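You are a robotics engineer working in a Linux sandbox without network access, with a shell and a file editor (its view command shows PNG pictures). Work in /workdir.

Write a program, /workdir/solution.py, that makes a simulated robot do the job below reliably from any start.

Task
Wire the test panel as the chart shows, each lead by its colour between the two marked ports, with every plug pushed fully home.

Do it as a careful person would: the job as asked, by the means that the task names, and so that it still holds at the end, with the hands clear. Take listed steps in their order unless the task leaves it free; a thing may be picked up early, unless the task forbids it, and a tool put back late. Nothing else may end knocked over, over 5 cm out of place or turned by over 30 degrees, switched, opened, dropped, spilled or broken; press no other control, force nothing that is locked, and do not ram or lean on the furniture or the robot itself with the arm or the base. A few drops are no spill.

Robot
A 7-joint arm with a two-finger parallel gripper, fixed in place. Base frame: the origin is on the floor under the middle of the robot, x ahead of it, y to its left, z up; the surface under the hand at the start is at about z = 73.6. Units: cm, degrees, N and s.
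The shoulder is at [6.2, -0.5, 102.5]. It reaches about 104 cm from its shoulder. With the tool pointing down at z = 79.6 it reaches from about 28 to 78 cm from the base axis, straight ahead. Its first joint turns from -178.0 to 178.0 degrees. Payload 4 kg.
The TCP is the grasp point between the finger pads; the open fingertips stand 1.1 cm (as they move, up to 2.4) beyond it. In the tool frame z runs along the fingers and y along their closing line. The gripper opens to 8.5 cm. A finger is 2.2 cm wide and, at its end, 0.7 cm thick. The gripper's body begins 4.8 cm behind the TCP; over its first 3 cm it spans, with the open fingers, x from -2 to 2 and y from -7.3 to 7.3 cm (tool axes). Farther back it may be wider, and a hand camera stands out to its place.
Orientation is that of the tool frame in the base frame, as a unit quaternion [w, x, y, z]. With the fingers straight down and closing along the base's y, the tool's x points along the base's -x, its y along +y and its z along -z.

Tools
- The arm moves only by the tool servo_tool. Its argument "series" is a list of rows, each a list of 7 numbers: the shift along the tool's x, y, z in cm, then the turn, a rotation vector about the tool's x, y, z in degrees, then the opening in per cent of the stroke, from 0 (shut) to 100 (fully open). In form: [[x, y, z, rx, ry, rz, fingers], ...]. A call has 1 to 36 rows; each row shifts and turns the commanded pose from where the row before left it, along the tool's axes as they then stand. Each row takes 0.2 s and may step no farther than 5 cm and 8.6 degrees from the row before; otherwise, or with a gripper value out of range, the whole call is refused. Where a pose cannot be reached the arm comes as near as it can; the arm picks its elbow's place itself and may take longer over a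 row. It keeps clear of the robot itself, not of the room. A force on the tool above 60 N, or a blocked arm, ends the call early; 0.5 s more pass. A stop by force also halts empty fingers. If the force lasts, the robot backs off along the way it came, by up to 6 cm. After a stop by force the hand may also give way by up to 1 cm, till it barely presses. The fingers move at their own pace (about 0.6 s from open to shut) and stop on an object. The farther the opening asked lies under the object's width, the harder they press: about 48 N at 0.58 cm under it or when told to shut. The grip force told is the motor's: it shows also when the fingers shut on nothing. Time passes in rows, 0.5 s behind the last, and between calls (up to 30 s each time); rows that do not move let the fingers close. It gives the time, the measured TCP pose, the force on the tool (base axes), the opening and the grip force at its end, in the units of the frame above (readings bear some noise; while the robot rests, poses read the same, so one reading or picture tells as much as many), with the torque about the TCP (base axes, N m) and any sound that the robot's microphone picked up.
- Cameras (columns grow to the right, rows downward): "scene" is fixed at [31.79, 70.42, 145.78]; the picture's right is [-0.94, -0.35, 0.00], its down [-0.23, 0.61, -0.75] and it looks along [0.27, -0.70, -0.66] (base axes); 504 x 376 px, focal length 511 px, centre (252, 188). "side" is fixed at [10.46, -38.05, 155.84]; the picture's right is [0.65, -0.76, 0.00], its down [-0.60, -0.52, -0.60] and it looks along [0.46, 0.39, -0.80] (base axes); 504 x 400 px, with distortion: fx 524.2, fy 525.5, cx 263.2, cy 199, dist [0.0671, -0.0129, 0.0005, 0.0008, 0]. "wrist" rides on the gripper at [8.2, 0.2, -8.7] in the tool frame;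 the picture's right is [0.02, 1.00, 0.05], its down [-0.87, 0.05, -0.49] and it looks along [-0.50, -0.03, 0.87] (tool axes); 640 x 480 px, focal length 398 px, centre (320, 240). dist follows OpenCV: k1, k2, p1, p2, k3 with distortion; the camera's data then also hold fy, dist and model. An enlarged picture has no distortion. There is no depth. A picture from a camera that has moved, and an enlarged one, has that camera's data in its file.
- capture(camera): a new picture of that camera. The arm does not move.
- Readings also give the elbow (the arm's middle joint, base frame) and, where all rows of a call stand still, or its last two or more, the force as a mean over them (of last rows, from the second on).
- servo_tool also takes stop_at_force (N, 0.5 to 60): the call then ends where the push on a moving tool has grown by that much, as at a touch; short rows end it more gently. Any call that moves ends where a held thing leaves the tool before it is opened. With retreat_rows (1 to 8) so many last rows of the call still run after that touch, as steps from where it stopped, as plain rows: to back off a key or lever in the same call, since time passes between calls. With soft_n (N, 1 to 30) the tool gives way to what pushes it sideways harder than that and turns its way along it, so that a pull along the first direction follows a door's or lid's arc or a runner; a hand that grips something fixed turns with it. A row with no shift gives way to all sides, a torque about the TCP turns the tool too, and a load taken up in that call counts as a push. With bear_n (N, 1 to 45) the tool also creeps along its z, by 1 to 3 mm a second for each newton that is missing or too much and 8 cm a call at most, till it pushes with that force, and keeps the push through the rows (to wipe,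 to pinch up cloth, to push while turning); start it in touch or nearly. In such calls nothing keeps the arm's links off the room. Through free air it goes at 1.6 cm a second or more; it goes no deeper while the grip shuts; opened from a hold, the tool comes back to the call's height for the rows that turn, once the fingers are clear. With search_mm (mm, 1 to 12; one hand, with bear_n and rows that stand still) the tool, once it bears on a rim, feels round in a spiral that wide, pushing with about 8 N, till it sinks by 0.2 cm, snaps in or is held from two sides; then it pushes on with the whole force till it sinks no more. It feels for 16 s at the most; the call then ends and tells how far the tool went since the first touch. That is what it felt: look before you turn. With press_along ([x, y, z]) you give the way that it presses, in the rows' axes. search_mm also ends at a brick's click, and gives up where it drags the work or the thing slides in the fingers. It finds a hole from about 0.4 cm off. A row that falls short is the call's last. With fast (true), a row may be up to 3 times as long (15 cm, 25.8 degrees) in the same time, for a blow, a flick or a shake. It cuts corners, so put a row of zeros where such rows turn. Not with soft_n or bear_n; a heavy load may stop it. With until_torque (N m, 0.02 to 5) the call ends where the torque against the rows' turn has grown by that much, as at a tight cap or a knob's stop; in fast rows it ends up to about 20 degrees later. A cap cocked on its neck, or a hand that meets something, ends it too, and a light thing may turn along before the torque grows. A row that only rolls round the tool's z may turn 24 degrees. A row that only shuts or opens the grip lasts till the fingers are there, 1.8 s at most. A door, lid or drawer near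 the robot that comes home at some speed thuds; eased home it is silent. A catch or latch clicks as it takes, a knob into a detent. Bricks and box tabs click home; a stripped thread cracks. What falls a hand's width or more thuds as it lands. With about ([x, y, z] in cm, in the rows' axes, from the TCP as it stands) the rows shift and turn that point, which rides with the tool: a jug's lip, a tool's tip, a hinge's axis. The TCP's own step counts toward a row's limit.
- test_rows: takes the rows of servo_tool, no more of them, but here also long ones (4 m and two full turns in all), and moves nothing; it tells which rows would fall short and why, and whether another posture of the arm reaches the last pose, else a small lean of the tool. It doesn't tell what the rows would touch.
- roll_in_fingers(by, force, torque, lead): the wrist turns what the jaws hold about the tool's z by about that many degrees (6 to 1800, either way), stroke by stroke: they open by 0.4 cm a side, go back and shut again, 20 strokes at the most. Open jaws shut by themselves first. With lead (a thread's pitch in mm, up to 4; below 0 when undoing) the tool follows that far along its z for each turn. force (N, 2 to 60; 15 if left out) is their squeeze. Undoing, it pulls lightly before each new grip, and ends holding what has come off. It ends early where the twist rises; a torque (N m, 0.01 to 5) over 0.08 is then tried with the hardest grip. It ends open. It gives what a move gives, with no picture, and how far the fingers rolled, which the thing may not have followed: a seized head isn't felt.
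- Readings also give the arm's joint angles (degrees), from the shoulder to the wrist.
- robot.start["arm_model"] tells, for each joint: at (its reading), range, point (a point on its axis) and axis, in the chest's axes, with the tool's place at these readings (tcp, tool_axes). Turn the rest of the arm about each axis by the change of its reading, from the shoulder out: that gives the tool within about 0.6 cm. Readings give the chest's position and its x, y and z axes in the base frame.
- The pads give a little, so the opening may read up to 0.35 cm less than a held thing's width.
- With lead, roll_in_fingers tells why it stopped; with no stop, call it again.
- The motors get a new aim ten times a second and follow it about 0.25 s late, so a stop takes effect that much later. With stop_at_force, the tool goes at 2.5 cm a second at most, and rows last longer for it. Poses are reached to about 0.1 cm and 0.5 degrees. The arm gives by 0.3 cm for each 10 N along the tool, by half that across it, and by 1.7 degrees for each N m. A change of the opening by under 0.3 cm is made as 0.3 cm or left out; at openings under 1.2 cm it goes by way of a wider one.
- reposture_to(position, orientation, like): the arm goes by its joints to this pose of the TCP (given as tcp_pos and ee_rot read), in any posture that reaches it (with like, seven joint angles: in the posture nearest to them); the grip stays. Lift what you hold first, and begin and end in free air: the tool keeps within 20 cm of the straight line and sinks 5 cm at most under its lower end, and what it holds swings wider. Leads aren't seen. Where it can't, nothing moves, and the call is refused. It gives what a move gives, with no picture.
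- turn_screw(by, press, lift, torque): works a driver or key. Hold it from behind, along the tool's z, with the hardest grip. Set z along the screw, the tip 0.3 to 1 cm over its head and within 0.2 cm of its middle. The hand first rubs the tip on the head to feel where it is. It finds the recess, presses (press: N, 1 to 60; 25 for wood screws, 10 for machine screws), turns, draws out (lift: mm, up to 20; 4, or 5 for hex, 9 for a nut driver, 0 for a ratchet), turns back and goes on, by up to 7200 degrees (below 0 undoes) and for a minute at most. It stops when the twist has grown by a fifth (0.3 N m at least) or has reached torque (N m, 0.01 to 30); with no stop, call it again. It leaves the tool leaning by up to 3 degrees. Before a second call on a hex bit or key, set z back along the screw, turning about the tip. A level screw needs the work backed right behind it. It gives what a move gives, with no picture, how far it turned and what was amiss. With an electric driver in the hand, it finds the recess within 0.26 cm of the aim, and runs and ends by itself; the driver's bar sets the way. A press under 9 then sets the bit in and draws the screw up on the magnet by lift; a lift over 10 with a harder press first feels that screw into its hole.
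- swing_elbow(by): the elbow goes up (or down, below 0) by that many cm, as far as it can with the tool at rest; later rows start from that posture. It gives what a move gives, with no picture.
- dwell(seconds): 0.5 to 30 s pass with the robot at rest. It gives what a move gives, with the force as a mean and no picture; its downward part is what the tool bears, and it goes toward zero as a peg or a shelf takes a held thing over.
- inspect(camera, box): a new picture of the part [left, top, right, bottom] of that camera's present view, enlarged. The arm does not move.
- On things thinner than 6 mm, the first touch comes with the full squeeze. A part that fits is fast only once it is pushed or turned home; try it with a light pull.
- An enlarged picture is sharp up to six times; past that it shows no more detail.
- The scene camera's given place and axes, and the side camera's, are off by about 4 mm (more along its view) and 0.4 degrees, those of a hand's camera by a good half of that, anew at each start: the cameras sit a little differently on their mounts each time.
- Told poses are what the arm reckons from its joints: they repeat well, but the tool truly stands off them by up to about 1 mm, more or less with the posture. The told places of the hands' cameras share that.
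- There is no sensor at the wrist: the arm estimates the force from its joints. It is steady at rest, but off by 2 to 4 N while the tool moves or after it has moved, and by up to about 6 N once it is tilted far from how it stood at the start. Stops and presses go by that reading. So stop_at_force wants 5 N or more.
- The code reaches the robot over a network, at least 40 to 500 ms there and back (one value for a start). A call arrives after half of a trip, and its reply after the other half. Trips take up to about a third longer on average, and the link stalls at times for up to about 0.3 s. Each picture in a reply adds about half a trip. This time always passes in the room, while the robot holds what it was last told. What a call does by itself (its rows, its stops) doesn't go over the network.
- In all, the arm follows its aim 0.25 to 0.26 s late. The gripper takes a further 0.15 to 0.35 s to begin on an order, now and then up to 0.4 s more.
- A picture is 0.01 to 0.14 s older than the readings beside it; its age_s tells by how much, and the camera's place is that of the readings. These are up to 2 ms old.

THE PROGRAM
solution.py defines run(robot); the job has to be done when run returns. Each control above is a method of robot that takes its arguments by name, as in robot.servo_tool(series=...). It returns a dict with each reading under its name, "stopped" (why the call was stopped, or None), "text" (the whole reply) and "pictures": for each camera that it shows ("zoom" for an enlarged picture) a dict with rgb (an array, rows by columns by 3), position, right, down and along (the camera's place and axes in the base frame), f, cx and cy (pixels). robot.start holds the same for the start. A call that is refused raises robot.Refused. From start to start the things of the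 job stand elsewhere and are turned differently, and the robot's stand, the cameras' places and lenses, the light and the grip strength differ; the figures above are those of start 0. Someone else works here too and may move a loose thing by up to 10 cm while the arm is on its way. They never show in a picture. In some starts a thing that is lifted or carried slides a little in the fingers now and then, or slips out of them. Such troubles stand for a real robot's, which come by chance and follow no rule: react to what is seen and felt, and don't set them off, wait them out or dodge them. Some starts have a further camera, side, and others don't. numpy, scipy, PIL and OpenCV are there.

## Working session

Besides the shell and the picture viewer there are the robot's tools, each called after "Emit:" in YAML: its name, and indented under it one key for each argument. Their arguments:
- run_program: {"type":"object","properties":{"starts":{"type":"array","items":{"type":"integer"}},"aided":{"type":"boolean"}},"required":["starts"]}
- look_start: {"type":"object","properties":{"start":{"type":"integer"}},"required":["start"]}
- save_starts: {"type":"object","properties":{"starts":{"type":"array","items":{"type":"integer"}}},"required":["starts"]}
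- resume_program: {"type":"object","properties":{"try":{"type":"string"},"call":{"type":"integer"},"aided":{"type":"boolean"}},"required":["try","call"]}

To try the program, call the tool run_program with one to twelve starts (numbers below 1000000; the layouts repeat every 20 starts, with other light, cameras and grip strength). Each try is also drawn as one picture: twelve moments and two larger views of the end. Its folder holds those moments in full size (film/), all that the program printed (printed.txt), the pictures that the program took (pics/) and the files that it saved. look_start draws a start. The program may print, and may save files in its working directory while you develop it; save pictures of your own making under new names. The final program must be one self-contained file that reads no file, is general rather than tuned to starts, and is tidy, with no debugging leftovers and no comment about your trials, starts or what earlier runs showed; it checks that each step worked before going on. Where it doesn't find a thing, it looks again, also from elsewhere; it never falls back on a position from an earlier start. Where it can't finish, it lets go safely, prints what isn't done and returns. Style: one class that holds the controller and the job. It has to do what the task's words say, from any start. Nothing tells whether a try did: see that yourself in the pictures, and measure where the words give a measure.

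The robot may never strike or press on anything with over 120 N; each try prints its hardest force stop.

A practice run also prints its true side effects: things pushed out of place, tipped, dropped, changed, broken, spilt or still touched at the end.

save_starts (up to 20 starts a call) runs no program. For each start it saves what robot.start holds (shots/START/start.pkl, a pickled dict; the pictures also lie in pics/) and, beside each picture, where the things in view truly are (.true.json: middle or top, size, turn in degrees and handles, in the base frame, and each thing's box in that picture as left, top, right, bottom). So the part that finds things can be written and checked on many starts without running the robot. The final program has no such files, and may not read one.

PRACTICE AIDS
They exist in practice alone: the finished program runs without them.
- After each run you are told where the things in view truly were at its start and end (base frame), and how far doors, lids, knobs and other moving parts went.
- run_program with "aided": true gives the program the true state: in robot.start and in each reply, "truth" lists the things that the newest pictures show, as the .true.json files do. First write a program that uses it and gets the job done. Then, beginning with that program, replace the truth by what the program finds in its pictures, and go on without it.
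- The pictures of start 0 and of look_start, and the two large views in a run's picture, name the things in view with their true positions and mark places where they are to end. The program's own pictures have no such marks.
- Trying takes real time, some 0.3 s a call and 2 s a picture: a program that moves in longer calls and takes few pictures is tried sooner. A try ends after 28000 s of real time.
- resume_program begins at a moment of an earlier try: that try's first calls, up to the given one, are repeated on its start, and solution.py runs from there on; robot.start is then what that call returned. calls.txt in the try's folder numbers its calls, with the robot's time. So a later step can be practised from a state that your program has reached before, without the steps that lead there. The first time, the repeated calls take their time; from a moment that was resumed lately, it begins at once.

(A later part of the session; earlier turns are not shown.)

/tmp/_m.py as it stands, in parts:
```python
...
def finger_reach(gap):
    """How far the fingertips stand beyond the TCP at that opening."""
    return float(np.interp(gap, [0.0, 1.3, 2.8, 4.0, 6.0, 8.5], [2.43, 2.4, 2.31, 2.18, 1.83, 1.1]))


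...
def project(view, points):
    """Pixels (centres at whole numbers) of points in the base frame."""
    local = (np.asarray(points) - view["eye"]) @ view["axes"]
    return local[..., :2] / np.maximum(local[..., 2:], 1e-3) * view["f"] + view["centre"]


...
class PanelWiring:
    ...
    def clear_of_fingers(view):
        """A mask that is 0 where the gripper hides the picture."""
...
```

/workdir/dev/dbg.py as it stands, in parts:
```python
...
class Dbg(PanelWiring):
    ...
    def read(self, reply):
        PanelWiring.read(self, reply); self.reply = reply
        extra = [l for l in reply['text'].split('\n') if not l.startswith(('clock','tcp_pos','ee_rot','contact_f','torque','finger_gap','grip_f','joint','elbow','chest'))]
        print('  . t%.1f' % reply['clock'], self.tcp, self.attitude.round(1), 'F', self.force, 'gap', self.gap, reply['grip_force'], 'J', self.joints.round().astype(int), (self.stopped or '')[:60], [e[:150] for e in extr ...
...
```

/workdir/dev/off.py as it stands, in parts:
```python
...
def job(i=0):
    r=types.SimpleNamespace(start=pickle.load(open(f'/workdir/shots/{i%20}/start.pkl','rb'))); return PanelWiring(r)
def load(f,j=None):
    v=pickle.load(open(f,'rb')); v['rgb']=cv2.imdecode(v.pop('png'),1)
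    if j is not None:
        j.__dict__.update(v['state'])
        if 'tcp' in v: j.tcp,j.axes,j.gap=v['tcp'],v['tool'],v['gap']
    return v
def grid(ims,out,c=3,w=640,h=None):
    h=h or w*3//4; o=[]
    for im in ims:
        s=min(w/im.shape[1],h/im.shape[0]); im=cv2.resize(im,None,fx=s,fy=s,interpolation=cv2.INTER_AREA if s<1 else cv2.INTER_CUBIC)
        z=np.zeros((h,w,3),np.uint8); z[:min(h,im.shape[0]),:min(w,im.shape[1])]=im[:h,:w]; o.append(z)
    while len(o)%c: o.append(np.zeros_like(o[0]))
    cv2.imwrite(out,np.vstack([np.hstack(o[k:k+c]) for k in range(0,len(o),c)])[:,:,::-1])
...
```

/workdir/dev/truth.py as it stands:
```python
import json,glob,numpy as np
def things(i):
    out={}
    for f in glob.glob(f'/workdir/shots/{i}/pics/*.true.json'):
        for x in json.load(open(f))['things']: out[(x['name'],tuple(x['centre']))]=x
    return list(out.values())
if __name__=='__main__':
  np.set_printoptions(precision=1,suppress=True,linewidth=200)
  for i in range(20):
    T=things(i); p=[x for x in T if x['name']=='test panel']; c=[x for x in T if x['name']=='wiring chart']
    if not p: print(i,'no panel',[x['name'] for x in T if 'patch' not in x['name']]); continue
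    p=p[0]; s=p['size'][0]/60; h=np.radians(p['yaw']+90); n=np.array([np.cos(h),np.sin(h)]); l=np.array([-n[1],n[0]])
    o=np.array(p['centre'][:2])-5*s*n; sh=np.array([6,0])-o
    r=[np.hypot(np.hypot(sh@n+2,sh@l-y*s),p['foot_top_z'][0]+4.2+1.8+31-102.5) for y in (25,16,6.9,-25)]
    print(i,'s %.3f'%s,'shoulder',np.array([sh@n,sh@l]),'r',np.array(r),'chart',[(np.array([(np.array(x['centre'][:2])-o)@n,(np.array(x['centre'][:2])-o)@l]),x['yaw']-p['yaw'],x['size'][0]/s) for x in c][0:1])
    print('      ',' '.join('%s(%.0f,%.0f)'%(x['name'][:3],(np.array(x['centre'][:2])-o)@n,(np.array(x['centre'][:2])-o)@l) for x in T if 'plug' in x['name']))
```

```bash
cd /workdir && ls runs | tail -5 && grep -v '^  \. \|^  view' runs/008_start9/log.txt | cut -c1-260 | head -90
```

```text
006_start0
007_start0
008_start0
008_start3
008_start9
survey 45 0.01705411957759512 [70.317 19.366 73.876] -5.194061223819881 1.0269575201894514 [ 0.499 -0.022 -0.565  0.175 -0.31  -0.143]
chart ['black', 'white', 'white', 'black', 'blue', 'red', 'red', 'blue']
=== round 0 [] call 19
scan [('white', array([-13.2, -11.7]), 123, 1.0), ('black', array([-23. ,  -8.7]), 122, 1.0), ('red', array([-21.2,   9. ]), 194, 1.0), ('blue', array([-25.7, -11.2]), 79, 1.0), ('black', array([-26. ,  -6.2]), 74, 0.99), ('blue', array([-29.6, -10.9]), 78, 0.
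efforts [2.0, 3.5, 2.25, 2.28, 1.89, 1.5, 2.7, 1.75]
examine red [ 48.427  22.311  74.697 168.539   0.474] 0.990406975006887 height 0.1533156311636671 ('TRUE', array([0.06, 0.06, 0.1 , 0.54, 0.47, 0.  ]))
grip {'place': array([48.944, 22.206, 76.365]), 'attitude': array([168.539,   0.   ,   0.474]), 'opening': 2.3350447762462867, 'cost': 0.3089918, 'point': array([48.93 , 22.209, 74.692]), 'width': 1.335044776246287} short -0.014936314082774516
track (0.5,) 2 True [ 0.027  0.002 -0.006] -0.1291842523407336
held red 16 [-0.589  1.687  0.121] ('TRUE', array([-0.03,  0.03, -0.03,  0.96,  0.01,  0.  ]))
held red 17 [-0.589  1.687  0.121] ('TRUE', array([-0.06,  0.1 , -0.02,  1.5 ,  0.34,  0.  ]))
  rel [-1.163  0.041  0.054] 1.4377391558202326
  rel [-1.327 -0.034 -0.306] 1.4377391558202326
  rel [-0.4    0.042  0.114] 1.4377391558202326
  push red 5 [-0.4    0.042  0.114] 3.0 False
  push red 5 [-0.4    0.042  0.114] 6.0 False
  push red 5 [-0.308  0.021  0.114] 8.3 False
  push red 5 [-0.066  0.013  0.144] 8.0 False
  push red 5 [0.094 0.018 0.104] 8.4 True
  push red 5 [0.124 0.021 0.104] 11.5 True
track (0.5,) 10 True [-0.003  0.031  0.026] 0.09167018456498166
gap 5 red -0.069 1.0 True ('TRUE', array([-0.06,  0.03, -0.1 ,  0.  , -0.06,  0.  ]))
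=== round 1 [5] call 53
scan [('red', array([-18.7,   9.6]), 90, 0.98)]
efforts [1.5]
examine red [52.179 30.869 74.648 89.364 -1.699] 1.0 height 0.08379425381056171 ('TRUE', array([ 0.07,  0.12, -0.06, 17.36, -1.7 , -2.  ]))
grip {'place': array([52.174, 30.408, 76.408]), 'attitude': array([89.364,  0.   , -1.699]), 'opening': 2.3350499625056313, 'cost': 0.0, 'point': array([52.173, 30.356, 74.663]), 'width': 1.3350499625056311} short 0.021908827792600505
track (0.5,) 2 True [-0.03  -0.009  0.001] 0.10848891184606835
held red 23 [-0.435  1.8    0.083] ('TRUE', array([-0.04,  0.06,  0.03,  4.84, -0.02, -1.  ]))
held red 24 [-0.435  1.8    0.083] ('TRUE', array([-0.04,  0.02, -0.15,  4.84, -0.14, -1.  ]))
  rel [-0.356  0.006  0.044] 1.4377464341073232
  push red 6 [-0.346  0.006  0.054] 4.7 False
  push red 6 [-0.316  0.009  0.064] 8.2 False
  push red 6 [-0.156  0.013  0.074] 9.1 False
  push red 6 [0.015 0.009 0.034] 9.1 True
  push red 6 [ 0.117 -0.002  0.064] 11.5 True
track (0.5,) 7 True [0.024 0.003 0.007] -0.08729036221852926
gap 6 red -0.074 0.99 True ('TRUE', array([-0.11, -0.01, -0.09,  5.77, -0.04, -1.  ]))
=== round 2 [5, 6] call 83
scan [('white', array([-13.2, -11.8]), 123, 1.0), ('black', array([-23.1,  -8.8]), 122, 1.0), ('blue', array([-25.8, -11.2]), 79, 1.0), ('black', array([-26.1,  -6.2]), 74, 1.0), ('blue', array([-29.7, -11. ]), 78, 0.99), ('white', array([-9.7, -5.9]), 151, 0.
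efforts [3.5, 3.5, 2.25, 2.3, 2.75, 1.75]
examine blue [39.036 10.845 74.645 77.936  0.125] 1.0 height 0.07279170681253377 ('TRUE', array([0.02, 0.13, 0.05, 0.94, 0.13, 0.  ]))
grip {'place': array([38.928, 10.339, 76.387]), 'attitude': array([77.936,  0.   ,  0.125]), 'opening': 2.3350524551045533, 'cost': 0.0, 'point': array([38.929, 10.342, 74.644]), 'width': 1.3350524551045535} short -0.04677648597242978
track (0.5,) 1 False [0. 0. 0.] 0.0
track (3.5, 0.5) 0 False [0. 0. 0.] 0.0
track (0.5,) 8 True [-0.216  0.37  -0.01 ] -2.39826209471459
track (0.5,) 12 True [ 0.014  0.018 -0.022] -0.010677553269065498
=== round 3 [5, 6] call 111
scan [('white', array([-13.1, -11.7]), 123, 1.0), ('black', array([-23.1,  -8.7]), 122, 1.0), ('white', array([-9.8, -5.9]), 151, 1.0), ('blue', array([-25.2, -10.8]), 93, 1.0), ('blue', array([-9.5, -2.2]), 5, 1.0), ('black', array([-26.1,  -6.2]), 74, 0.72)]
efforts [3.5, 2.5, 2.31, 3.66, 2.08, 2.48]
examine blue [43.596 10.564 74.74  92.275  0.626] 1.0 height 0.1994880577466427 ('TRUE', array([0.07, 0.11, 0.04, 0.27, 0.63, 0.  ]))
grip {'place': array([43.754,  9.73 , 76.365]), 'attitude': array([92.275,  0.   ,  0.626]), 'opening': 2.085042432611699, 'cost': 0.18619141, 'point': array([43.628,  9.743, 74.731]), 'width': 1.335042432611699} short -0.004840460391648094
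track (0.5,) 1 False [0. 0. 0.] 0.0
track (3.5, 0.5) 0 False [0. 0. 0.] 0.0
track (0.5,) 8 True [-0.234  0.401 -0.006] -2.3769007277907503
track (0.5,) 12 True [0.029 0.009 0.002] -0.023125930501262104
=== round 4 [5, 6] call 143
scan [('white', array([-13.1, -11.7]), 123, 1.0), ('white', array([-9.8, -6. ]), 151, 1.0), ('black', array([-23.1,  -8.7]), 121, 0.96), ('black', array([-26.1,  -6.1]), 77, 0.91), ('blue', array([-8.9, -2. ]), 10, 0.85)]
efforts [3.5, 2.5, 2.39, 3.75, 2.3]
examine blue [60.516 17.871 75.986  9.793  0.115] 0.8668052174189756 height 1.4495637954526233 ('TRUE', array([-0.08,  0.02, -0.01,  0.79,  0.11,  0.  ]))
shift [-4.     6.928  0.   ]
grip {'place': array([62.132, 18.15 , 77.59 ]), 'attitude': array([9.793, 0.   , 0.115]), 'opening': 2.3350407693813704, 'cost': 0.010132342, 'point': array([62.135, 18.15 , 75.99 ]), 'width': 1.3350407693813704} short 0.05045389871891359
=== round 5 [5, 6] call 162
scan [('white', array([-13.1, -11.8]), 123, 1.0), ('black', array([-23.1,  -8.8]), 121, 1.0), ('blue', array([-14.1,   3.2]), 37, 0.99), ('blue', array([-9.2, -2.1]), 339, 0.98), ('white', array([-9.6, -5.9]), 150, 0.98), ('black', array([-26.1,  -6.1]), 77, 0
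efforts [3.5, 3.5, 2.25, 3.59, 1.77, 1.75]
examine blue [ 60.641  18.128  74.631 338.933  -0.613] 0.9993892620266105 height 0.0947665407368321 ('TRUE', array([-0.08,  0.03, -0.07,  0.93, -0.61,  0.  ]))
grip {'place': array([60.18 , 18.306, 76.361]), 'attitude': array([-21.067,   0.   ,  -0.613]), 'opening': 2.3350407693813704, 'cost': 0.0, 'point': array([60.162, 18.313, 74.637]), 'width': 1.3350407693813704} short 0.009146071151079127
track (0.5,) 1 False [0. 0. 0.] 0.0
track (3.5, 0.5) 0 False [0. 0. 0.] 0.0
track (0.5,) 8 True [-0.211  0.376 -0.008] -2.3644649219362357
track (0.5,) 12 True [0.023 0.028 0.014] -0.015611937640576556
=== round 6 [5, 6] call 190
scan [('white', array([-13.2, -11.7]), 123, 1.0), ('black', array([-23.1,  -8.7]), 121, 1.0), ('blue', array([-18.4,   1.7]), 41, 1.0), ('white', array([-9.7, -5.9]), 150, 0.99), ('blue', array([-9.5, -2.5]), -5, 0.99), ('black', array([-26.2,  -6.1]), 77, 0.8
efforts [3.5, 3.5, 2.25, 3.75, 1.93, 1.75]
examine blue [ 60.293  17.692  74.859  -3.082 -10.136] 0.996221956729094 height 0.31608087706709354 ('TRUE', array([ -0.11,   0.08,   0.02, -12.08, -10.14,  -9.  ]))
grip {'place': array([60.069, 17.704, 76.525]), 'attitude': array([ -3.082,   0.   , -10.136]), 'opening': 2.335042081127626, 'cost': 0.0, 'point': array([59.788, 17.719, 74.95 ]), 'width': 1.335042081127626} short -0.04461375009132951
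track (0.5,) 1 False [0. 0. 0.] 0.0
track (3.5, 0.5) 0 False [0. 0. 0.] 0.0
track (0.5,) 8 True [-0.206  0.381 -0.006] -2.3697748327078063
track (0.5,) 12 True [0.007 0.006 0.   ] -0.04072781937065262
=== round 7 [5, 6] call 218
scan [('white', array([-13.1, -11.7]), 123, 1.0), ('black', array([-23.1,  -8.7]), 122, 1.0), ('white', array([-9.7, -5.9]), 150, 0.98), ('blue', array([-9.5, -2.2]), -6, 0.98), ('blue', array([-18.2,   2. ]), 38, 0.96), ('black', array([-26.1,  -6.1]), 77, 0.
efforts [3.5, 3.5, 2.25, 3.75, 1.75, 2.57]
examine blue [ 60.234  17.908  74.929  -2.99  -12.663] 1.0 height 0.39125229991612753 ('TRUE', array([ -0.07,   0.09,  -0.02,  -8.99, -12.66, -12.  ]))
grip {'place': array([60.084, 17.915, 76.602]), 'attitude': array([ -2.99 ,   0.   , -12.663]), 'opening': 2.335039743747596, 'cost': 0.0, 'point': array([59.734, 17.934, 75.041]), 'width': 1.3350397437475963} short -0.022410021189728013
track (0.5,) 1 False [0. 0. 0.] 0.0
track (3.5, 0.5) 0 False [0. 0. 0.] 0.0
track (0.5,) 8 True [-0.19   0.402 -0.004] -2.342177530555702
track (0.5,) 12 True [ 0.012 -0.004  0.002] -0.03920802390580125
=== round 8 [5, 6] call 246
scan [('white', array([-13.2, -11.7]), 123, 1.0), ('black', array([-23.1,  -8.7]), 121, 1.0), ('white', array([-9.7, -5.9]), 151, 0.98), ('blue', array([-9.6, -2.3]), -6, 0.98), ('blue', array([-17.7,   2.2]), 37, 0.92), ('black', array([-26.2,  -6.1]), 77, 0.
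```

```bash
cd /workdir && grep -n 'view\|^track\|^===' runs/008_start9/log.txt | sed -n 12,45p | cut -c1-100; cat dev/vs.py dev/off.py
```

```text
24:  view 11 call 19
26:=== round 0 [] call 19
28:  view 12 call 21
32:  view 13 call 23
34:  view 14 call 25
42:  view 15 call 31
43:track (0.5,) 2 True [ 0.027  0.002 -0.006] -0.1291842523407336
45:  view 16 call 33
48:  view 17 call 35
76:  view 18 call 53
77:track (0.5,) 10 True [-0.003  0.031  0.026] 0.09167018456498166
79:=== round 1 [5] call 53
81:  view 19 call 55
85:  view 20 call 57
87:  view 21 call 59
95:  view 22 call 65
96:track (0.5,) 2 True [-0.03  -0.009  0.001] 0.10848891184606835
98:  view 23 call 67
101:  view 24 call 69
122:  view 25 call 83
123:track (0.5,) 7 True [0.024 0.003 0.007] -0.08729036221852926
125:=== round 2 [5, 6] call 83
127:  view 26 call 85
131:  view 27 call 87
133:  view 28 call 89
141:  view 29 call 95
142:track (0.5,) 1 False [0. 0. 0.] 0.0
143:track (3.5, 0.5) 0 False [0. 0. 0.] 0.0
150:  view 30 call 102
152:  view 31 call 104
154:  view 32 call 106
155:  view 33 call 107
157:  view 34 call 109
158:track (0.5,) 8 True [-0.216  0.37  -0.01 ] -2.39826209471459
from off import *
d=sys.argv[1]; c=int(sys.argv[2]); w=int(sys.argv[3]); ims=[]
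for a in sys.argv[4:]:
    r=range(int(a.split('-')[0]),int(a.split('-')[-1])+1)
    for k in r:
        try: im=load(f'{d}/v{k:03d}.pkl')['rgb'].copy()
        except FileNotFoundError: continue
        cv2.putText(im,str(k),(5,28),0,1,(255,255,0),2); ims.append(im)
grid(ims,'/workdir/v/m.jpg',c,w)
import sys,pickle,glob,time,importlib.util,numpy as np,cv2,types
sys.path.insert(0,'/workdir/dev')
from truth import things
np.set_printoptions(precision=3,suppress=True,linewidth=200)
src=''.join(open(f).read() for f in sorted(glob.glob('/workdir/dev/[a-z]_*.py')))
open('/tmp/_m.py','w').write(src)
exec(compile(src,'/tmp/_m.py','exec'))
def job(i=0):
    r=types.SimpleNamespace(start=pickle.load(open(f'/workdir/shots/{i%20}/start.pkl','rb'))); return PanelWiring(r)
def load(f,j=None):
    v=pickle.load(open(f,'rb')); v['rgb']=cv2.imdecode(v.pop('png'),1)
    if j is not None:
        j.__dict__.update(v['state'])
        if 'tcp' in v: j.tcp,j.axes,j.gap=v['tcp'],v['tool'],v['gap']
    return v
def grid(ims,out,c=3,w=640,h=None):
    h=h or w*3//4; o=[]
    for im in ims:
        s=min(w/im.shape[1],h/im.shape[0]); im=cv2.resize(im,None,fx=s,fy=s,interpolation=cv2.INTER_AREA if s<1 else cv2.INTER_CUBIC)
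        z=np.zeros((h,w,3),np.uint8); z[:min(h,im.shape[0]),:min(w,im.shape[1])]=im[:h,:w]; o.append(z)
    while len(o)%c: o.append(np.zeros_like(o[0]))
    cv2.imwrite(out,np.vstack([np.hstack(o[k:k+c]) for k in range(0,len(o),c)])[:,:,::-1])
def drawplug(j,im,v,pose,col=(0,255,0),k=1):
    for u in project(v,j.outline(pose,v['eye'])[0]): cv2.circle(im,tuple(int(x) for x in np.round((u+0.5)*k-0.5)),1,col,-1)
def evim(t):
    im=np.dstack([t['red']+t['white'],t['white']+t['black'],t['blue']+t['white']])*0.8+0.2*t['seen'][...,None]
    return (np.clip(im,0,1)*255).astype(np.uint8).transpose(1,0,2).copy()
def true_err(j,plug,T):
    pose=plug['pose'];c=pose[:3]+plug_axis(pose)*(PIN_LENGTH[plug['colour']]-1)/2*j.scale
    L=[x for x in T if x['name']==plug['colour']+' patch plug']
    if not L: return None
    x=min(L,key=lambda x:np.linalg.norm(c-x['centre']))
    return np.r_[(c-x['centre'])@turn('z',pose[3]),(pose[3]-x['yaw'])%180-90,pose[4],x['tilt']-90]
PanelWiring.true_error=lambda *a:None
np.set_printoptions(legacy='1.25')
```

```bash
cd /workdir && for s in 3 0; do echo == $s; grep -v '^  \. \|^  view\|^efforts\|^scan\|^grip' runs/008_start$s/log.txt | cut -c1-200 | head -32; done
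```

```text
== 3
survey 42 0.018075545072942553 [63.371 35.884 74.892] 11.011392427586081 0.9812553318571375 [-0.24  -0.074  0.314  0.272 -0.297 -0.172]
chart ['black', 'white', 'white', 'black', 'blue', 'red', 'red', 'blue']
=== round 0 [] call 19
examine white [51.158 15.647 75.579 82.275 -0.851] 0.9945914069580795 height 0.04931615697460634 ('TRUE', array([ 0.04,  0.02, -0.02,  0.27, -0.85,  0.  ]))
track (0.5,) 2 True [-0.002 -0.007  0.009] 0.009935195334692892
held white 16 [-0.522  1.795 -0.204] ('TRUE', array([ 0.02,  0.08,  0.02,  6.67, -0.15,  1.  ]))
held white 17 [-0.522  1.795 -0.204] ('TRUE', array([ 0.03,  0.02, -0.01,  7.14, -0.03,  1.  ]))
  rel [-0.478 -0.015  0.021] 1.3737597013376694
  push white 2 [-0.476 -0.006  0.041] 2.8 False
  push white 2 [-0.464  0.002  0.041] 7.3 False
  push white 2 [-0.445 -0.001  0.041] 8.8 False
  push white 2 [-0.37   0.015  0.031] 12.6 False
  push white 2 [-0.029 -0.011  0.041] 9.9 True
  push white 2 [ 0.085 -0.003  0.061] 12.4 True
track (0.5,) 10 True [0.01  0.011 0.003] 0.04709453139609465
gap 2 white -0.041 1.0 True ('TRUE', array([0.07, 0.03, 0.03, 4.17, 0.  , 1.  ]))
=== round 1 [2] call 49
examine white [ 59.213  19.929  75.786 319.516  -7.414] 1.0 height 0.24383109635702327 ('TRUE', array([ -0.03,  -0.02,   0.06, -10.48,  -7.41,  -8.  ]))
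shift [-10.625   2.847   0.   ]
=== round 2 [2] call 62
examine white [ 59.23   19.935  75.77  319.293  -7.297] 0.997607852114831 height 0.22784363380571493 ('TRUE', array([ -0.02,  -0.01,   0.04, -11.71,  -7.3 ,  -8.  ]))
shift [-10.625   2.847   0.   ]
=== round 3 [2] call 75
examine white [ 59.293  19.937  75.727 318.335  -7.058] 1.0 height 0.1848623408898321 ('TRUE', array([  0.02,   0.03,   0.  , -10.66,  -7.06,  -8.  ]))
shift [-10.625   2.847   0.   ]
=== round 4 [2] call 90
examine white [ 48.357  22.336  75.69  303.619  -2.378] 1.0 height 0.14790611573910029 ('TRUE', array([ 0.  , -0.04,  0.08, -1.38, -2.38, -2.  ]))
track (0.5,) 0 False [0. 0. 0.] 0.0
track (3.5, 0.5) 0 False [0. 0. 0.] 0.0
track (0.5,) 3 True [-0.611 -0.186  0.   ] -0.9764123256472654
track (0.5,) 13 True [0.002 0.071 0.011] 0.015347275663046389
=== round 5 [2] call 118
== 0
survey 41 0.028218706075597403 [68.599 11.8   73.711] -5.9033703051389255 1.046244617483884 [ 0.168  0.226  0.202 -0.018 -0.078 -0.14 ]
chart []
chart []
chart ['black', 'white', 'white', 'black', 'blue', 'red', 'red', 'blue']
=== round 0 [] call 23
examine white [ 52.678  -6.188  74.333 104.424   0.725] 0.9722222222222222 height -0.058739575485161066 ('TRUE', array([0.03, 0.07, 0.04, 0.42, 0.72, 0.  ]))
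track (0.5,) 1 False [0. 0. 0.] 0.0
track (3.5, 0.5) 0 False [0. 0. 0.] 0.0
track (0.5,) 1 False [0. 0. 0.] 0.0
track (3.5, 0.5) 14 True [-0.396  0.801 -0.   ] -1.9203244953133032
track (0.5,) 12 True [-0.011 -0.02  -0.035] -0.061643339203780734
=== round 1 [] call 51
examine blue [45.887  1.756 74.42  83.721  0.827] 0.9948115841045527 height 0.0643668075964402 ('TRUE', array([ 0.06, -0.  ,  0.12,  0.72,  0.83,  0.  ]))
track (0.5,) 2 True [-0.035 -0.002  0.005] 0.1428833099980107
held blue 30 [-0.481  1.825  0.189] ('TRUE', array([ 0.09, -0.  ,  0.1 , -1.84, -0.27, -1.  ]))
held blue 31 [-0.481  1.825  0.189] ('TRUE', array([-0.01,  0.03,  0.1 , -1.84, -0.03, -1.  ]))
  rel [-0.482  0.029  0.097] 1.464736123088316
  push blue 4 [-0.481  0.019  0.107] 3.5 False
  push blue 4 [-0.441  0.023  0.117] 7.7 False
  push blue 4 [-0.351  0.023  0.127] 10.3 False
  push blue 4 [-0.249  0.013  0.117] 12.3 False
  push blue 4 [-0.029  0.025  0.127] 11.2 True
  push blue 4 [0.081 0.027 0.117] 13.5 True
track (0.5,) 8 True [0.03  0.059 0.008] -0.07661521060154097
gap 4 blue -0.079 1.0 True ('TRUE', array([ 0.07,  0.04,  0.07, -1.23, -0.13, -1.  ]))
=== round 2 [4] call 85
examine blue [ 32.887   9.693  74.463 120.732   0.829] 0.9829838553832972 height 0.09334145714840825 ('TRUE', array([-0.01,  0.03,  0.17,  0.73,  0.83,  0.  ]))
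track (0.5,) 0 False [0. 0. 0.] 0.0
track (3.5, 0.5) 0 False [0. 0. 0.] 0.0
track (0.5,) 0 False [0. 0. 0.] 0.0
track (3.5, 0.5) 12 True [-0.418  0.797 -0.007] -1.8864652212549284
track (0.5,) 11 True [-0.001  0.029  0.005] 0.007284418736515974
```

```bash
cd /workdir && ./py dev/vs.py runs/008_start9 3 520 15 16 17 18 22 23 24 25 29
```

```text
(no output)
```

View /workdir/v/m.jpg

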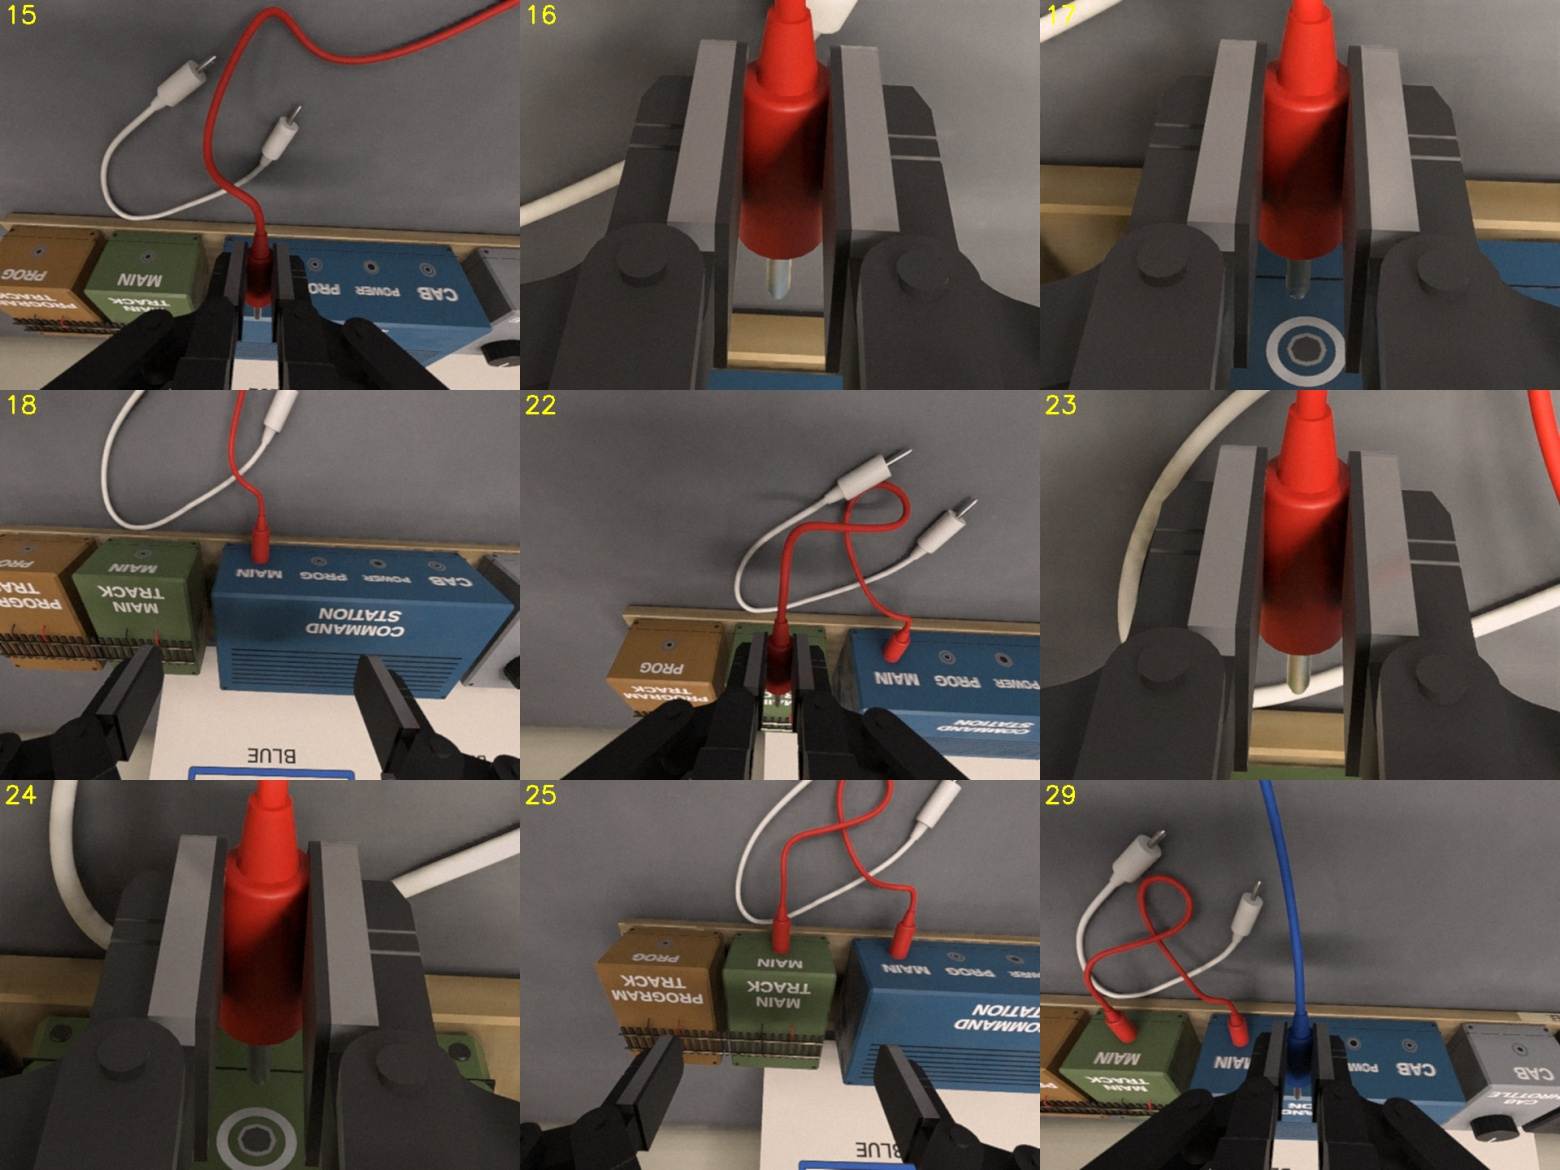

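```bash
cd /workdir && sed -n 36,76p runs/008_start9/log.txt | cut -c1-230 | grep -v '^grip'; cat > /tmp/m.py <<'E'
from off import *
j=job(9); ims=[]
for k in (15,18,17,14):
    v=load(f'runs/008_start9/v{k:03d}.pkl',j); m=j.clear_of_fingers(v); im=v['rgb'].copy()
    im[cv2.Canny((m*255).astype(np.uint8),50,100)>0]=(0,255,0); ims.append(im)
grid(ims,'v/m.jpg',2,560)
E
./py /tmp/m.py
```

```text
  . t71.5 [49.01 22.2  81.89] [168.7  -0.2   0.6] F [ 0.2 -0.7  1.4] gap 2.29 0.0 J [ -11   66  -76   95 -114  -75   90]  
  . t74.0 [48.91 22.19 78.1 ] [168.9  -0.2   0.6] F [ 0.7 -1.2  1.8] gap 2.31 0.3 J [ -10   69  -73   96 -111  -72   89]  
  . t76.0 [49.   22.18 76.35] [168.4  -0.1   0.4] F [ 1.5 -0.2  1.2] gap 2.29 0.0 J [  -9   70  -72   97 -109  -70   88]  
  . t78.1 [49.01 22.17 76.38] [168.4  -0.1   0.4] F [ 1.7 -0.1  1.6] gap 1.32 86.2 J [  -9   70  -72   97 -109  -70   88]  
  . t85.6 [59.76 13.24 85.37] [-5.4 -0.2 21.9] F [-1.  -1.3  0.6] gap 1.32 86.2 J [  -2   38  -31  103 -124  -35  -71]  
  view 15 call 31
track (0.5,) 2 True [ 0.027  0.002 -0.006] -0.1291842523407336
  . t87.8 [59.79 13.31 81.16] [-5.  -0.1 -0.1] F [ 0.4 -0.9  0.3] gap 1.32 86.8 J [  -9   55  -45   80 -139  -62  -48]  
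  view 16 call 33
held red 16 [-0.589  1.687  0.121] ('TRUE', array([-0.03,  0.03, -0.03,  0.96,  0.01,  0.  ]))
  . t90.5 [65.35 12.58 79.66] [-5.5  0.1  0.2] F [ 0.9 -1.7  0.4] gap 1.32 86.8 J [  -7   62  -44   67 -138  -66  -42]  
  view 17 call 35
held red 17 [-0.589  1.687  0.121] ('TRUE', array([-0.06,  0.1 , -0.02,  1.5 ,  0.34,  0.  ]))
  . t92.4 [65.89 12.74 79.68] [-5.5  0.1 -0.6] F [ 0.  -1.9 -0.1] gap 1.32 86.4 J [  -6   63  -44   65 -139  -68  -41]  
  . t95.0 [66.62 12.64 79.72] [-5.6  0.1 -0.5] F [-0.6 -1.8  1.6] gap 1.32 86.7 J [  -6   63  -44   63 -139  -69  -40] stopped in row 8: the force on the tool changed by as much a 
  rel [-1.163  0.041  0.054] 1.4377391558202326
  . t96.3 [65.94 12.64 79.43] [-5.  -0.2 -0.1] F [ 2.1 -0.6  1.2] gap 1.32 86.2 J [  -6   62  -43   65 -138  -67  -41]  
  . t98.6 [66.45 12.58 79.36] [-5.  -0.2 -0.4] F [-0.9 -0.9 -0.3] gap 1.32 86.9 J [  -6   63  -43   63 -139  -68  -40] stopped in row 7: the force on the tool changed by as much a 
  rel [-1.327 -0.034 -0.306] 1.4377391558202326
  . t99.9 [65.97 12.64 79.94] [-5.5  0.2  0.1] F [ 0.8 -2.5 -0.5] gap 1.32 86.5 J [  -7   62  -44   65 -139  -67  -42]  
  . t103.5 [67.38 12.57 79.78] [-5.4  0.2 -0. ] F [ 0.  -0.3 -0.3] gap 1.32 86.4 J [  -6   64  -44   61 -139  -69  -40] stopped in row 13: the force on the tool changed by as much  
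  rel [-0.4    0.042  0.114] 1.4377391558202326
  . t105.0 [67.38 12.57 79.78] [-5.3  0.1  0.2] F [-3.1 -0.6 -1.1] gap 1.32 87.2 J [  -6   64  -44   62 -139  -69  -40]  
  push red 5 [-0.4    0.042  0.114] 3.0 False
  . t106.4 [67.38 12.57 79.78] [-5.4  0.1 -0. ] F [-6.1 -1.1  0.1] gap 1.32 86.9 J [  -6   64  -44   61 -139  -69  -40]  
  push red 5 [-0.4    0.042  0.114] 6.0 False
  . t107.9 [67.47 12.54 79.78] [-5.3  0.1 -0.1] F [-8.5 -1.3  1.1] gap 1.32 86.5 J [  -6   64  -44   61 -139  -70  -39]  
  push red 5 [-0.308  0.021  0.114] 8.3 False
  . t109.4 [67.71 12.51 79.81] [-5.3  0.1 -0.1] F [-8.2 -1.5  1.7] gap 1.32 86.1 J [  -6   64  -44   60 -139  -70  -39]  
  push red 5 [-0.066  0.013  0.144] 8.0 False
  . t110.9 [67.87 12.5  79.77] [-5.3  0.1 -0.2] F [-8.5 -1.2  2. ] gap 1.32 86.7 J [  -6   64  -44   59 -139  -70  -39]  ['heard: snap']
  push red 5 [0.094 0.018 0.104] 8.4 True
  . t112.4 [67.9  12.5  79.77] [-5.2 -0.  -0.3] F [-11.7  -1.7   3.1] gap 1.32 87.0 J [  -5   64  -44   59 -139  -70  -39]  
  push red 5 [0.124 0.021 0.104] 11.5 True
  . t113.7 [67.89 12.5  79.76] [-5.3  0.1  0.1] F [-2.6 -1.1  0.1] gap 1.32 87.0 J [  -6   64  -44   60 -139  -70  -39]  
  . t115.6 [68.08 12.5  79.94] [-5.3  0.1  0.1] F [-0.3 -1.1  0.6] gap 2.52 0.1 J [  -6   64  -44   59 -139  -70  -39]  
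  . t117.1 [68.07 12.5  83.  ] [-5.3  0.2  0.2] F [-0.3  0.4  0.9] gap 2.52 0.1 J [  -6   62  -44   58 -140  -73  -38]  
  . t118.5 [66.07 12.08 87.29] [-5.3  0.2  0.2] F [ 0.3 -0.7  1. ] gap 2.52 0.0 J [  -7   57  -46   61 -141  -75  -39]  
  . t120.4 [68.03 12.66 90.69] [-5.3  0.1 12.1] F [-0.2 -1.1  1.1] gap 8.53 0.1 J [  -8   50  -45   70 -136  -64  -45]  
  view 18 call 53
```

View /workdir/v/m.jpg

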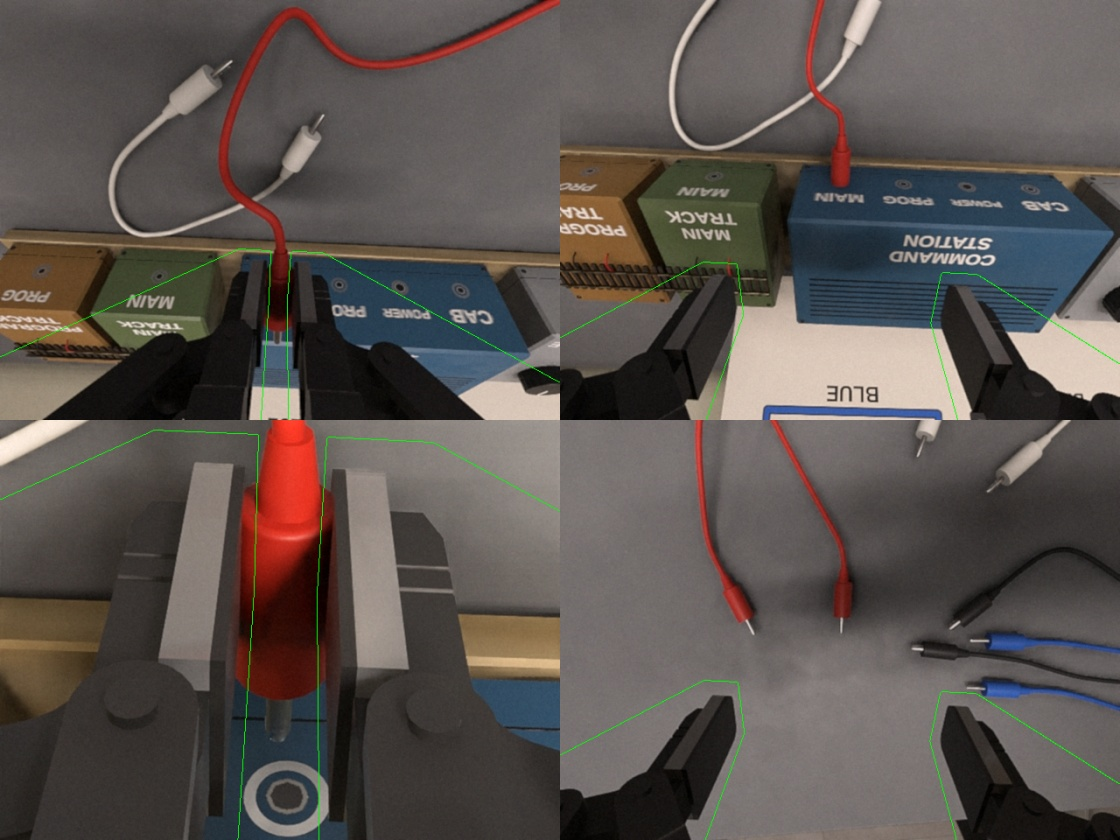

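```bash
cd /workdir && awk '/=== round 1 /,/=== round 2 /' runs/008_start3/log.txt | cut -c1-250; ./py dev/vs.py runs/008_start3 3 480 12 15 18 19 21 24
```

```text
=== round 1 [2] call 49
  . t103.0 [ 53.    23.11 103.3 ] [ 11.1   0.3 -12.9] F [2.1 1.1 0.9] gap 8.52 0.1 J [   7   48  -50   49 -152 -105  -32]  
  view 19 call 51
scan [('white', array([ -7.2, -15.1]), 318, 1.0)]
efforts [1.98]
  . t106.6 [55.65  8.94 89.06] [-41.8  -0.2 -11.6] F [ 0.1  0.1 -0.5] gap 8.52 0.1 J [ -17   47  -42   78 -159  -72  -66]  
  view 20 call 53
  . t109.1 [62.13 16.63 89.02] [-41.5  -0.2 -11.9] F [-0.9 -0.7  0.2] gap 8.52 0.1 J [  -6   57  -45   57 -154  -82  -71]  
  view 21 call 55
examine white [ 59.213  19.929  75.786 319.516  -7.414] 1.0 height 0.24383109635702327 ('TRUE', array([ -0.03,  -0.02,   0.06, -10.48,  -7.41,  -8.  ]))
shift [-10.625   2.847   0.   ]
  . t112.6 [53.03 25.63 82.91] [-43.2   0.2  -0.3] F [-0.3 -0.2  0.8] gap 1.6 0.0 J [   7   50  -38   84 -147  -58  -97]  
  . t115.1 [53.05 25.5  79.06] [-43.6   0.    0. ] F [1.7 1.8 1.2] gap 1.6 0.1 J [   8   52  -36   86 -145  -54  -99]  
  . t117.3 [53.05 25.62 77.43] [-43.6   0.    0. ] F [ 1.3 -0.1  0.5] gap 1.56 0.1 J [   9   54  -35   86 -144  -52 -100]  
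grip {'place': array([53.025, 25.566, 77.384]), 'attitude': array([-43.484,   0.   ,   0.   ]), 'opening': 1.6, 'cost': 0.38, 'point': array([53.025, 25.566, 75.104]), 'width': 0.6} short 0.04574024108548258
  . t119.2 [53.05 25.62 77.43] [-43.6   0.    0. ] F [ 1.3 -0.1  0.5] gap 0.12 80.6 J [   9   54  -35   86 -144  -52 -100]  
  . t121.1 [53.05 25.62 77.44] [-43.6   0.    0. ] F [1.3 0.  0.5] gap 1.63 0.0 J [   9   54  -35   86 -144  -52 -100]  
  . t122.9 [53.09 25.56 80.51] [-43.7   0.1  -0. ] F [ 0.5 -0.5  0. ] gap 1.63 0.1 J [   8   51  -37   85 -145  -55  -98]  
  . t124.6 [51.29 24.65 88.33] [-43.6   0.1  -0. ] F [0.8 1.7 3.1] gap 1.63 0.0 J [   6   43  -40   85 -150  -63  -96]  
=== round 2 [2] call 62
```

View /workdir/v/m.jpg

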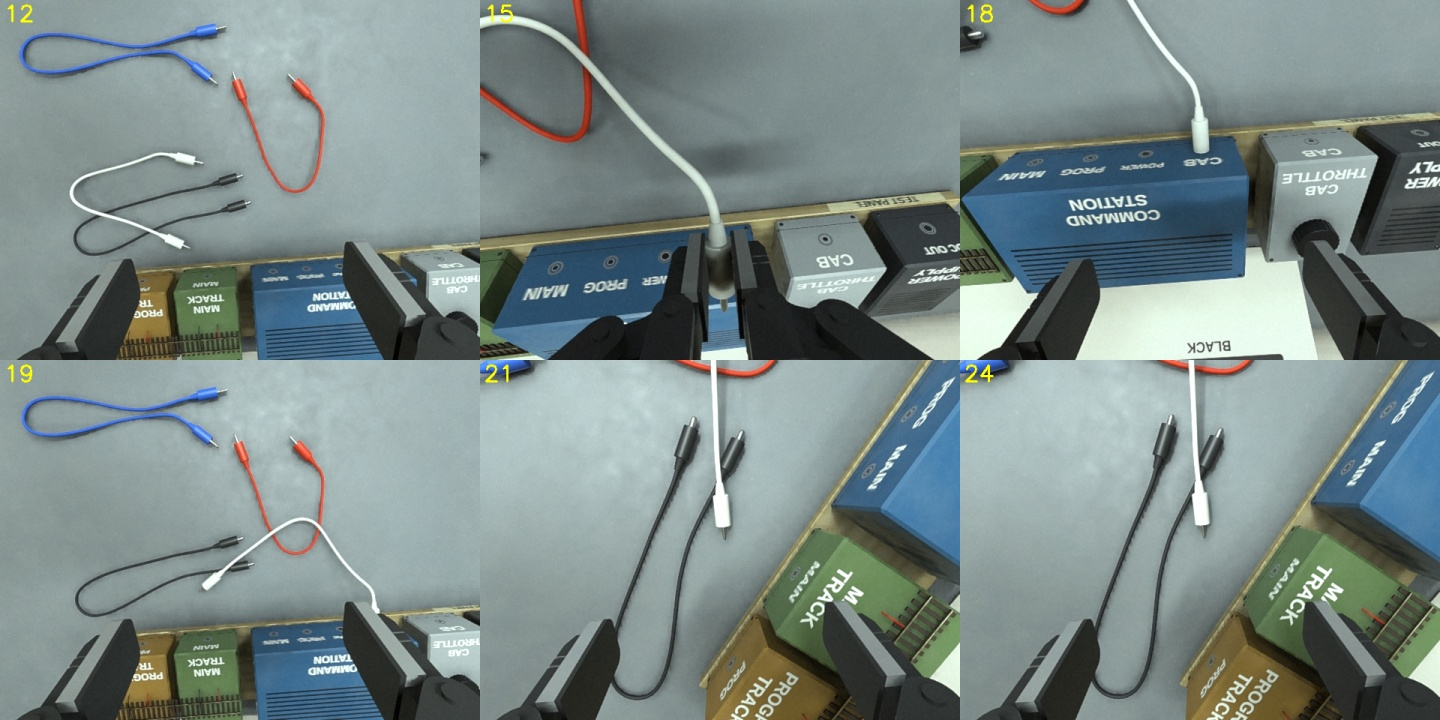

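```bash
cd /workdir && grep -h 'gap 0\.[0-3]' runs/00[1-8]*/log.txt runs/00[1-8]*/printed.txt 2>/dev/null | grep -o 'gap 0\.[0-9]* [0-9.]*' | sort | uniq -c | head -20
cat > /tmp/ed.py <<'E'
import re,sys
def sub(f,a,b,n=1):
    p='/workdir/dev/'+f; s=open(p).read()
    assert s.count(a)>=1,(f,a)
    assert n!=1 or s.count(a)==1,(f,a,s.count(a))
    open(p,'w').write(s.replace(a,b))
def method(f,name,new):
    p='/workdir/dev/'+f; s=open(p).read()
    m=re.search(r'^    def '+name+r'\(.*?(?=^    def |^    @|^    # ---|\Z)',s,re.S|re.M)
    assert m,name
    tail='\n' if m.end()<len(s) else ''
    open(p,'w').write(s[:m.start()]+(new.strip('\n')+'\n'+tail if new.strip() else '')+s[m.end():])
E
cp /tmp/ed.py dev/ed.py
cat > /tmp/e.py <<'E'
from ed import *
method('e_plugs.py','clear_of_fingers','''
    def clear_of_fingers(view):
        """A mask that is 0 where the gripper hides the picture."""
        mask = np.ones(view["rgb"].shape[:2], np.float32)
        inner, tip = view["gap"] / 2 - 0.1, finger_reach(view["gap"]) + 0.15
        pad = [(1.2, inner, tip), (1.2, inner + 1.2, tip), (1.2, inner, tip - 4.5), (1.4, inner + 2.0, tip - 4.5)]
        link = [(1.9, inner, tip - 4.5), (1.9, inner + 3.2, tip - 4.0), (2.2, 7.5, -6.0), (2.2, inner, -6.0)]
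        for section, side in itertools.product((pad, link), (-1, 1)):
            corners = np.array([(end * x, side * y, z) for x, y, z in section for end in (-1, 1)])
            pixels = project(view, view["tcp"] + corners @ view["tool"].T)
            cv2.fillConvexPoly(mask, cv2.convexHull(np.clip(pixels, -2e4, 2e4).astype(np.int32)), 0.0)
        return mask
''')
E
./py /tmp/e.py && ./py /tmp/m.py
```

```text
      1 gap 0.0 34.4
      2 gap 0.0 34.7
      4 gap 0.0 35.1
      1 gap 0.0 35.2
      3 gap 0.0 35.3
      1 gap 0.0 35.4
      1 gap 0.0 35.7
      1 gap 0.0 37.8
      1 gap 0.07 80.2
      2 gap 0.12 74.6
      1 gap 0.12 80.6
      1 gap 0.31 47.3
      1 gap 0.31 47.8
      1 gap 0.31 48.2
      1 gap 0.36 42.3
      1 gap 0.36 42.5
      1 gap 0.36 42.6
```

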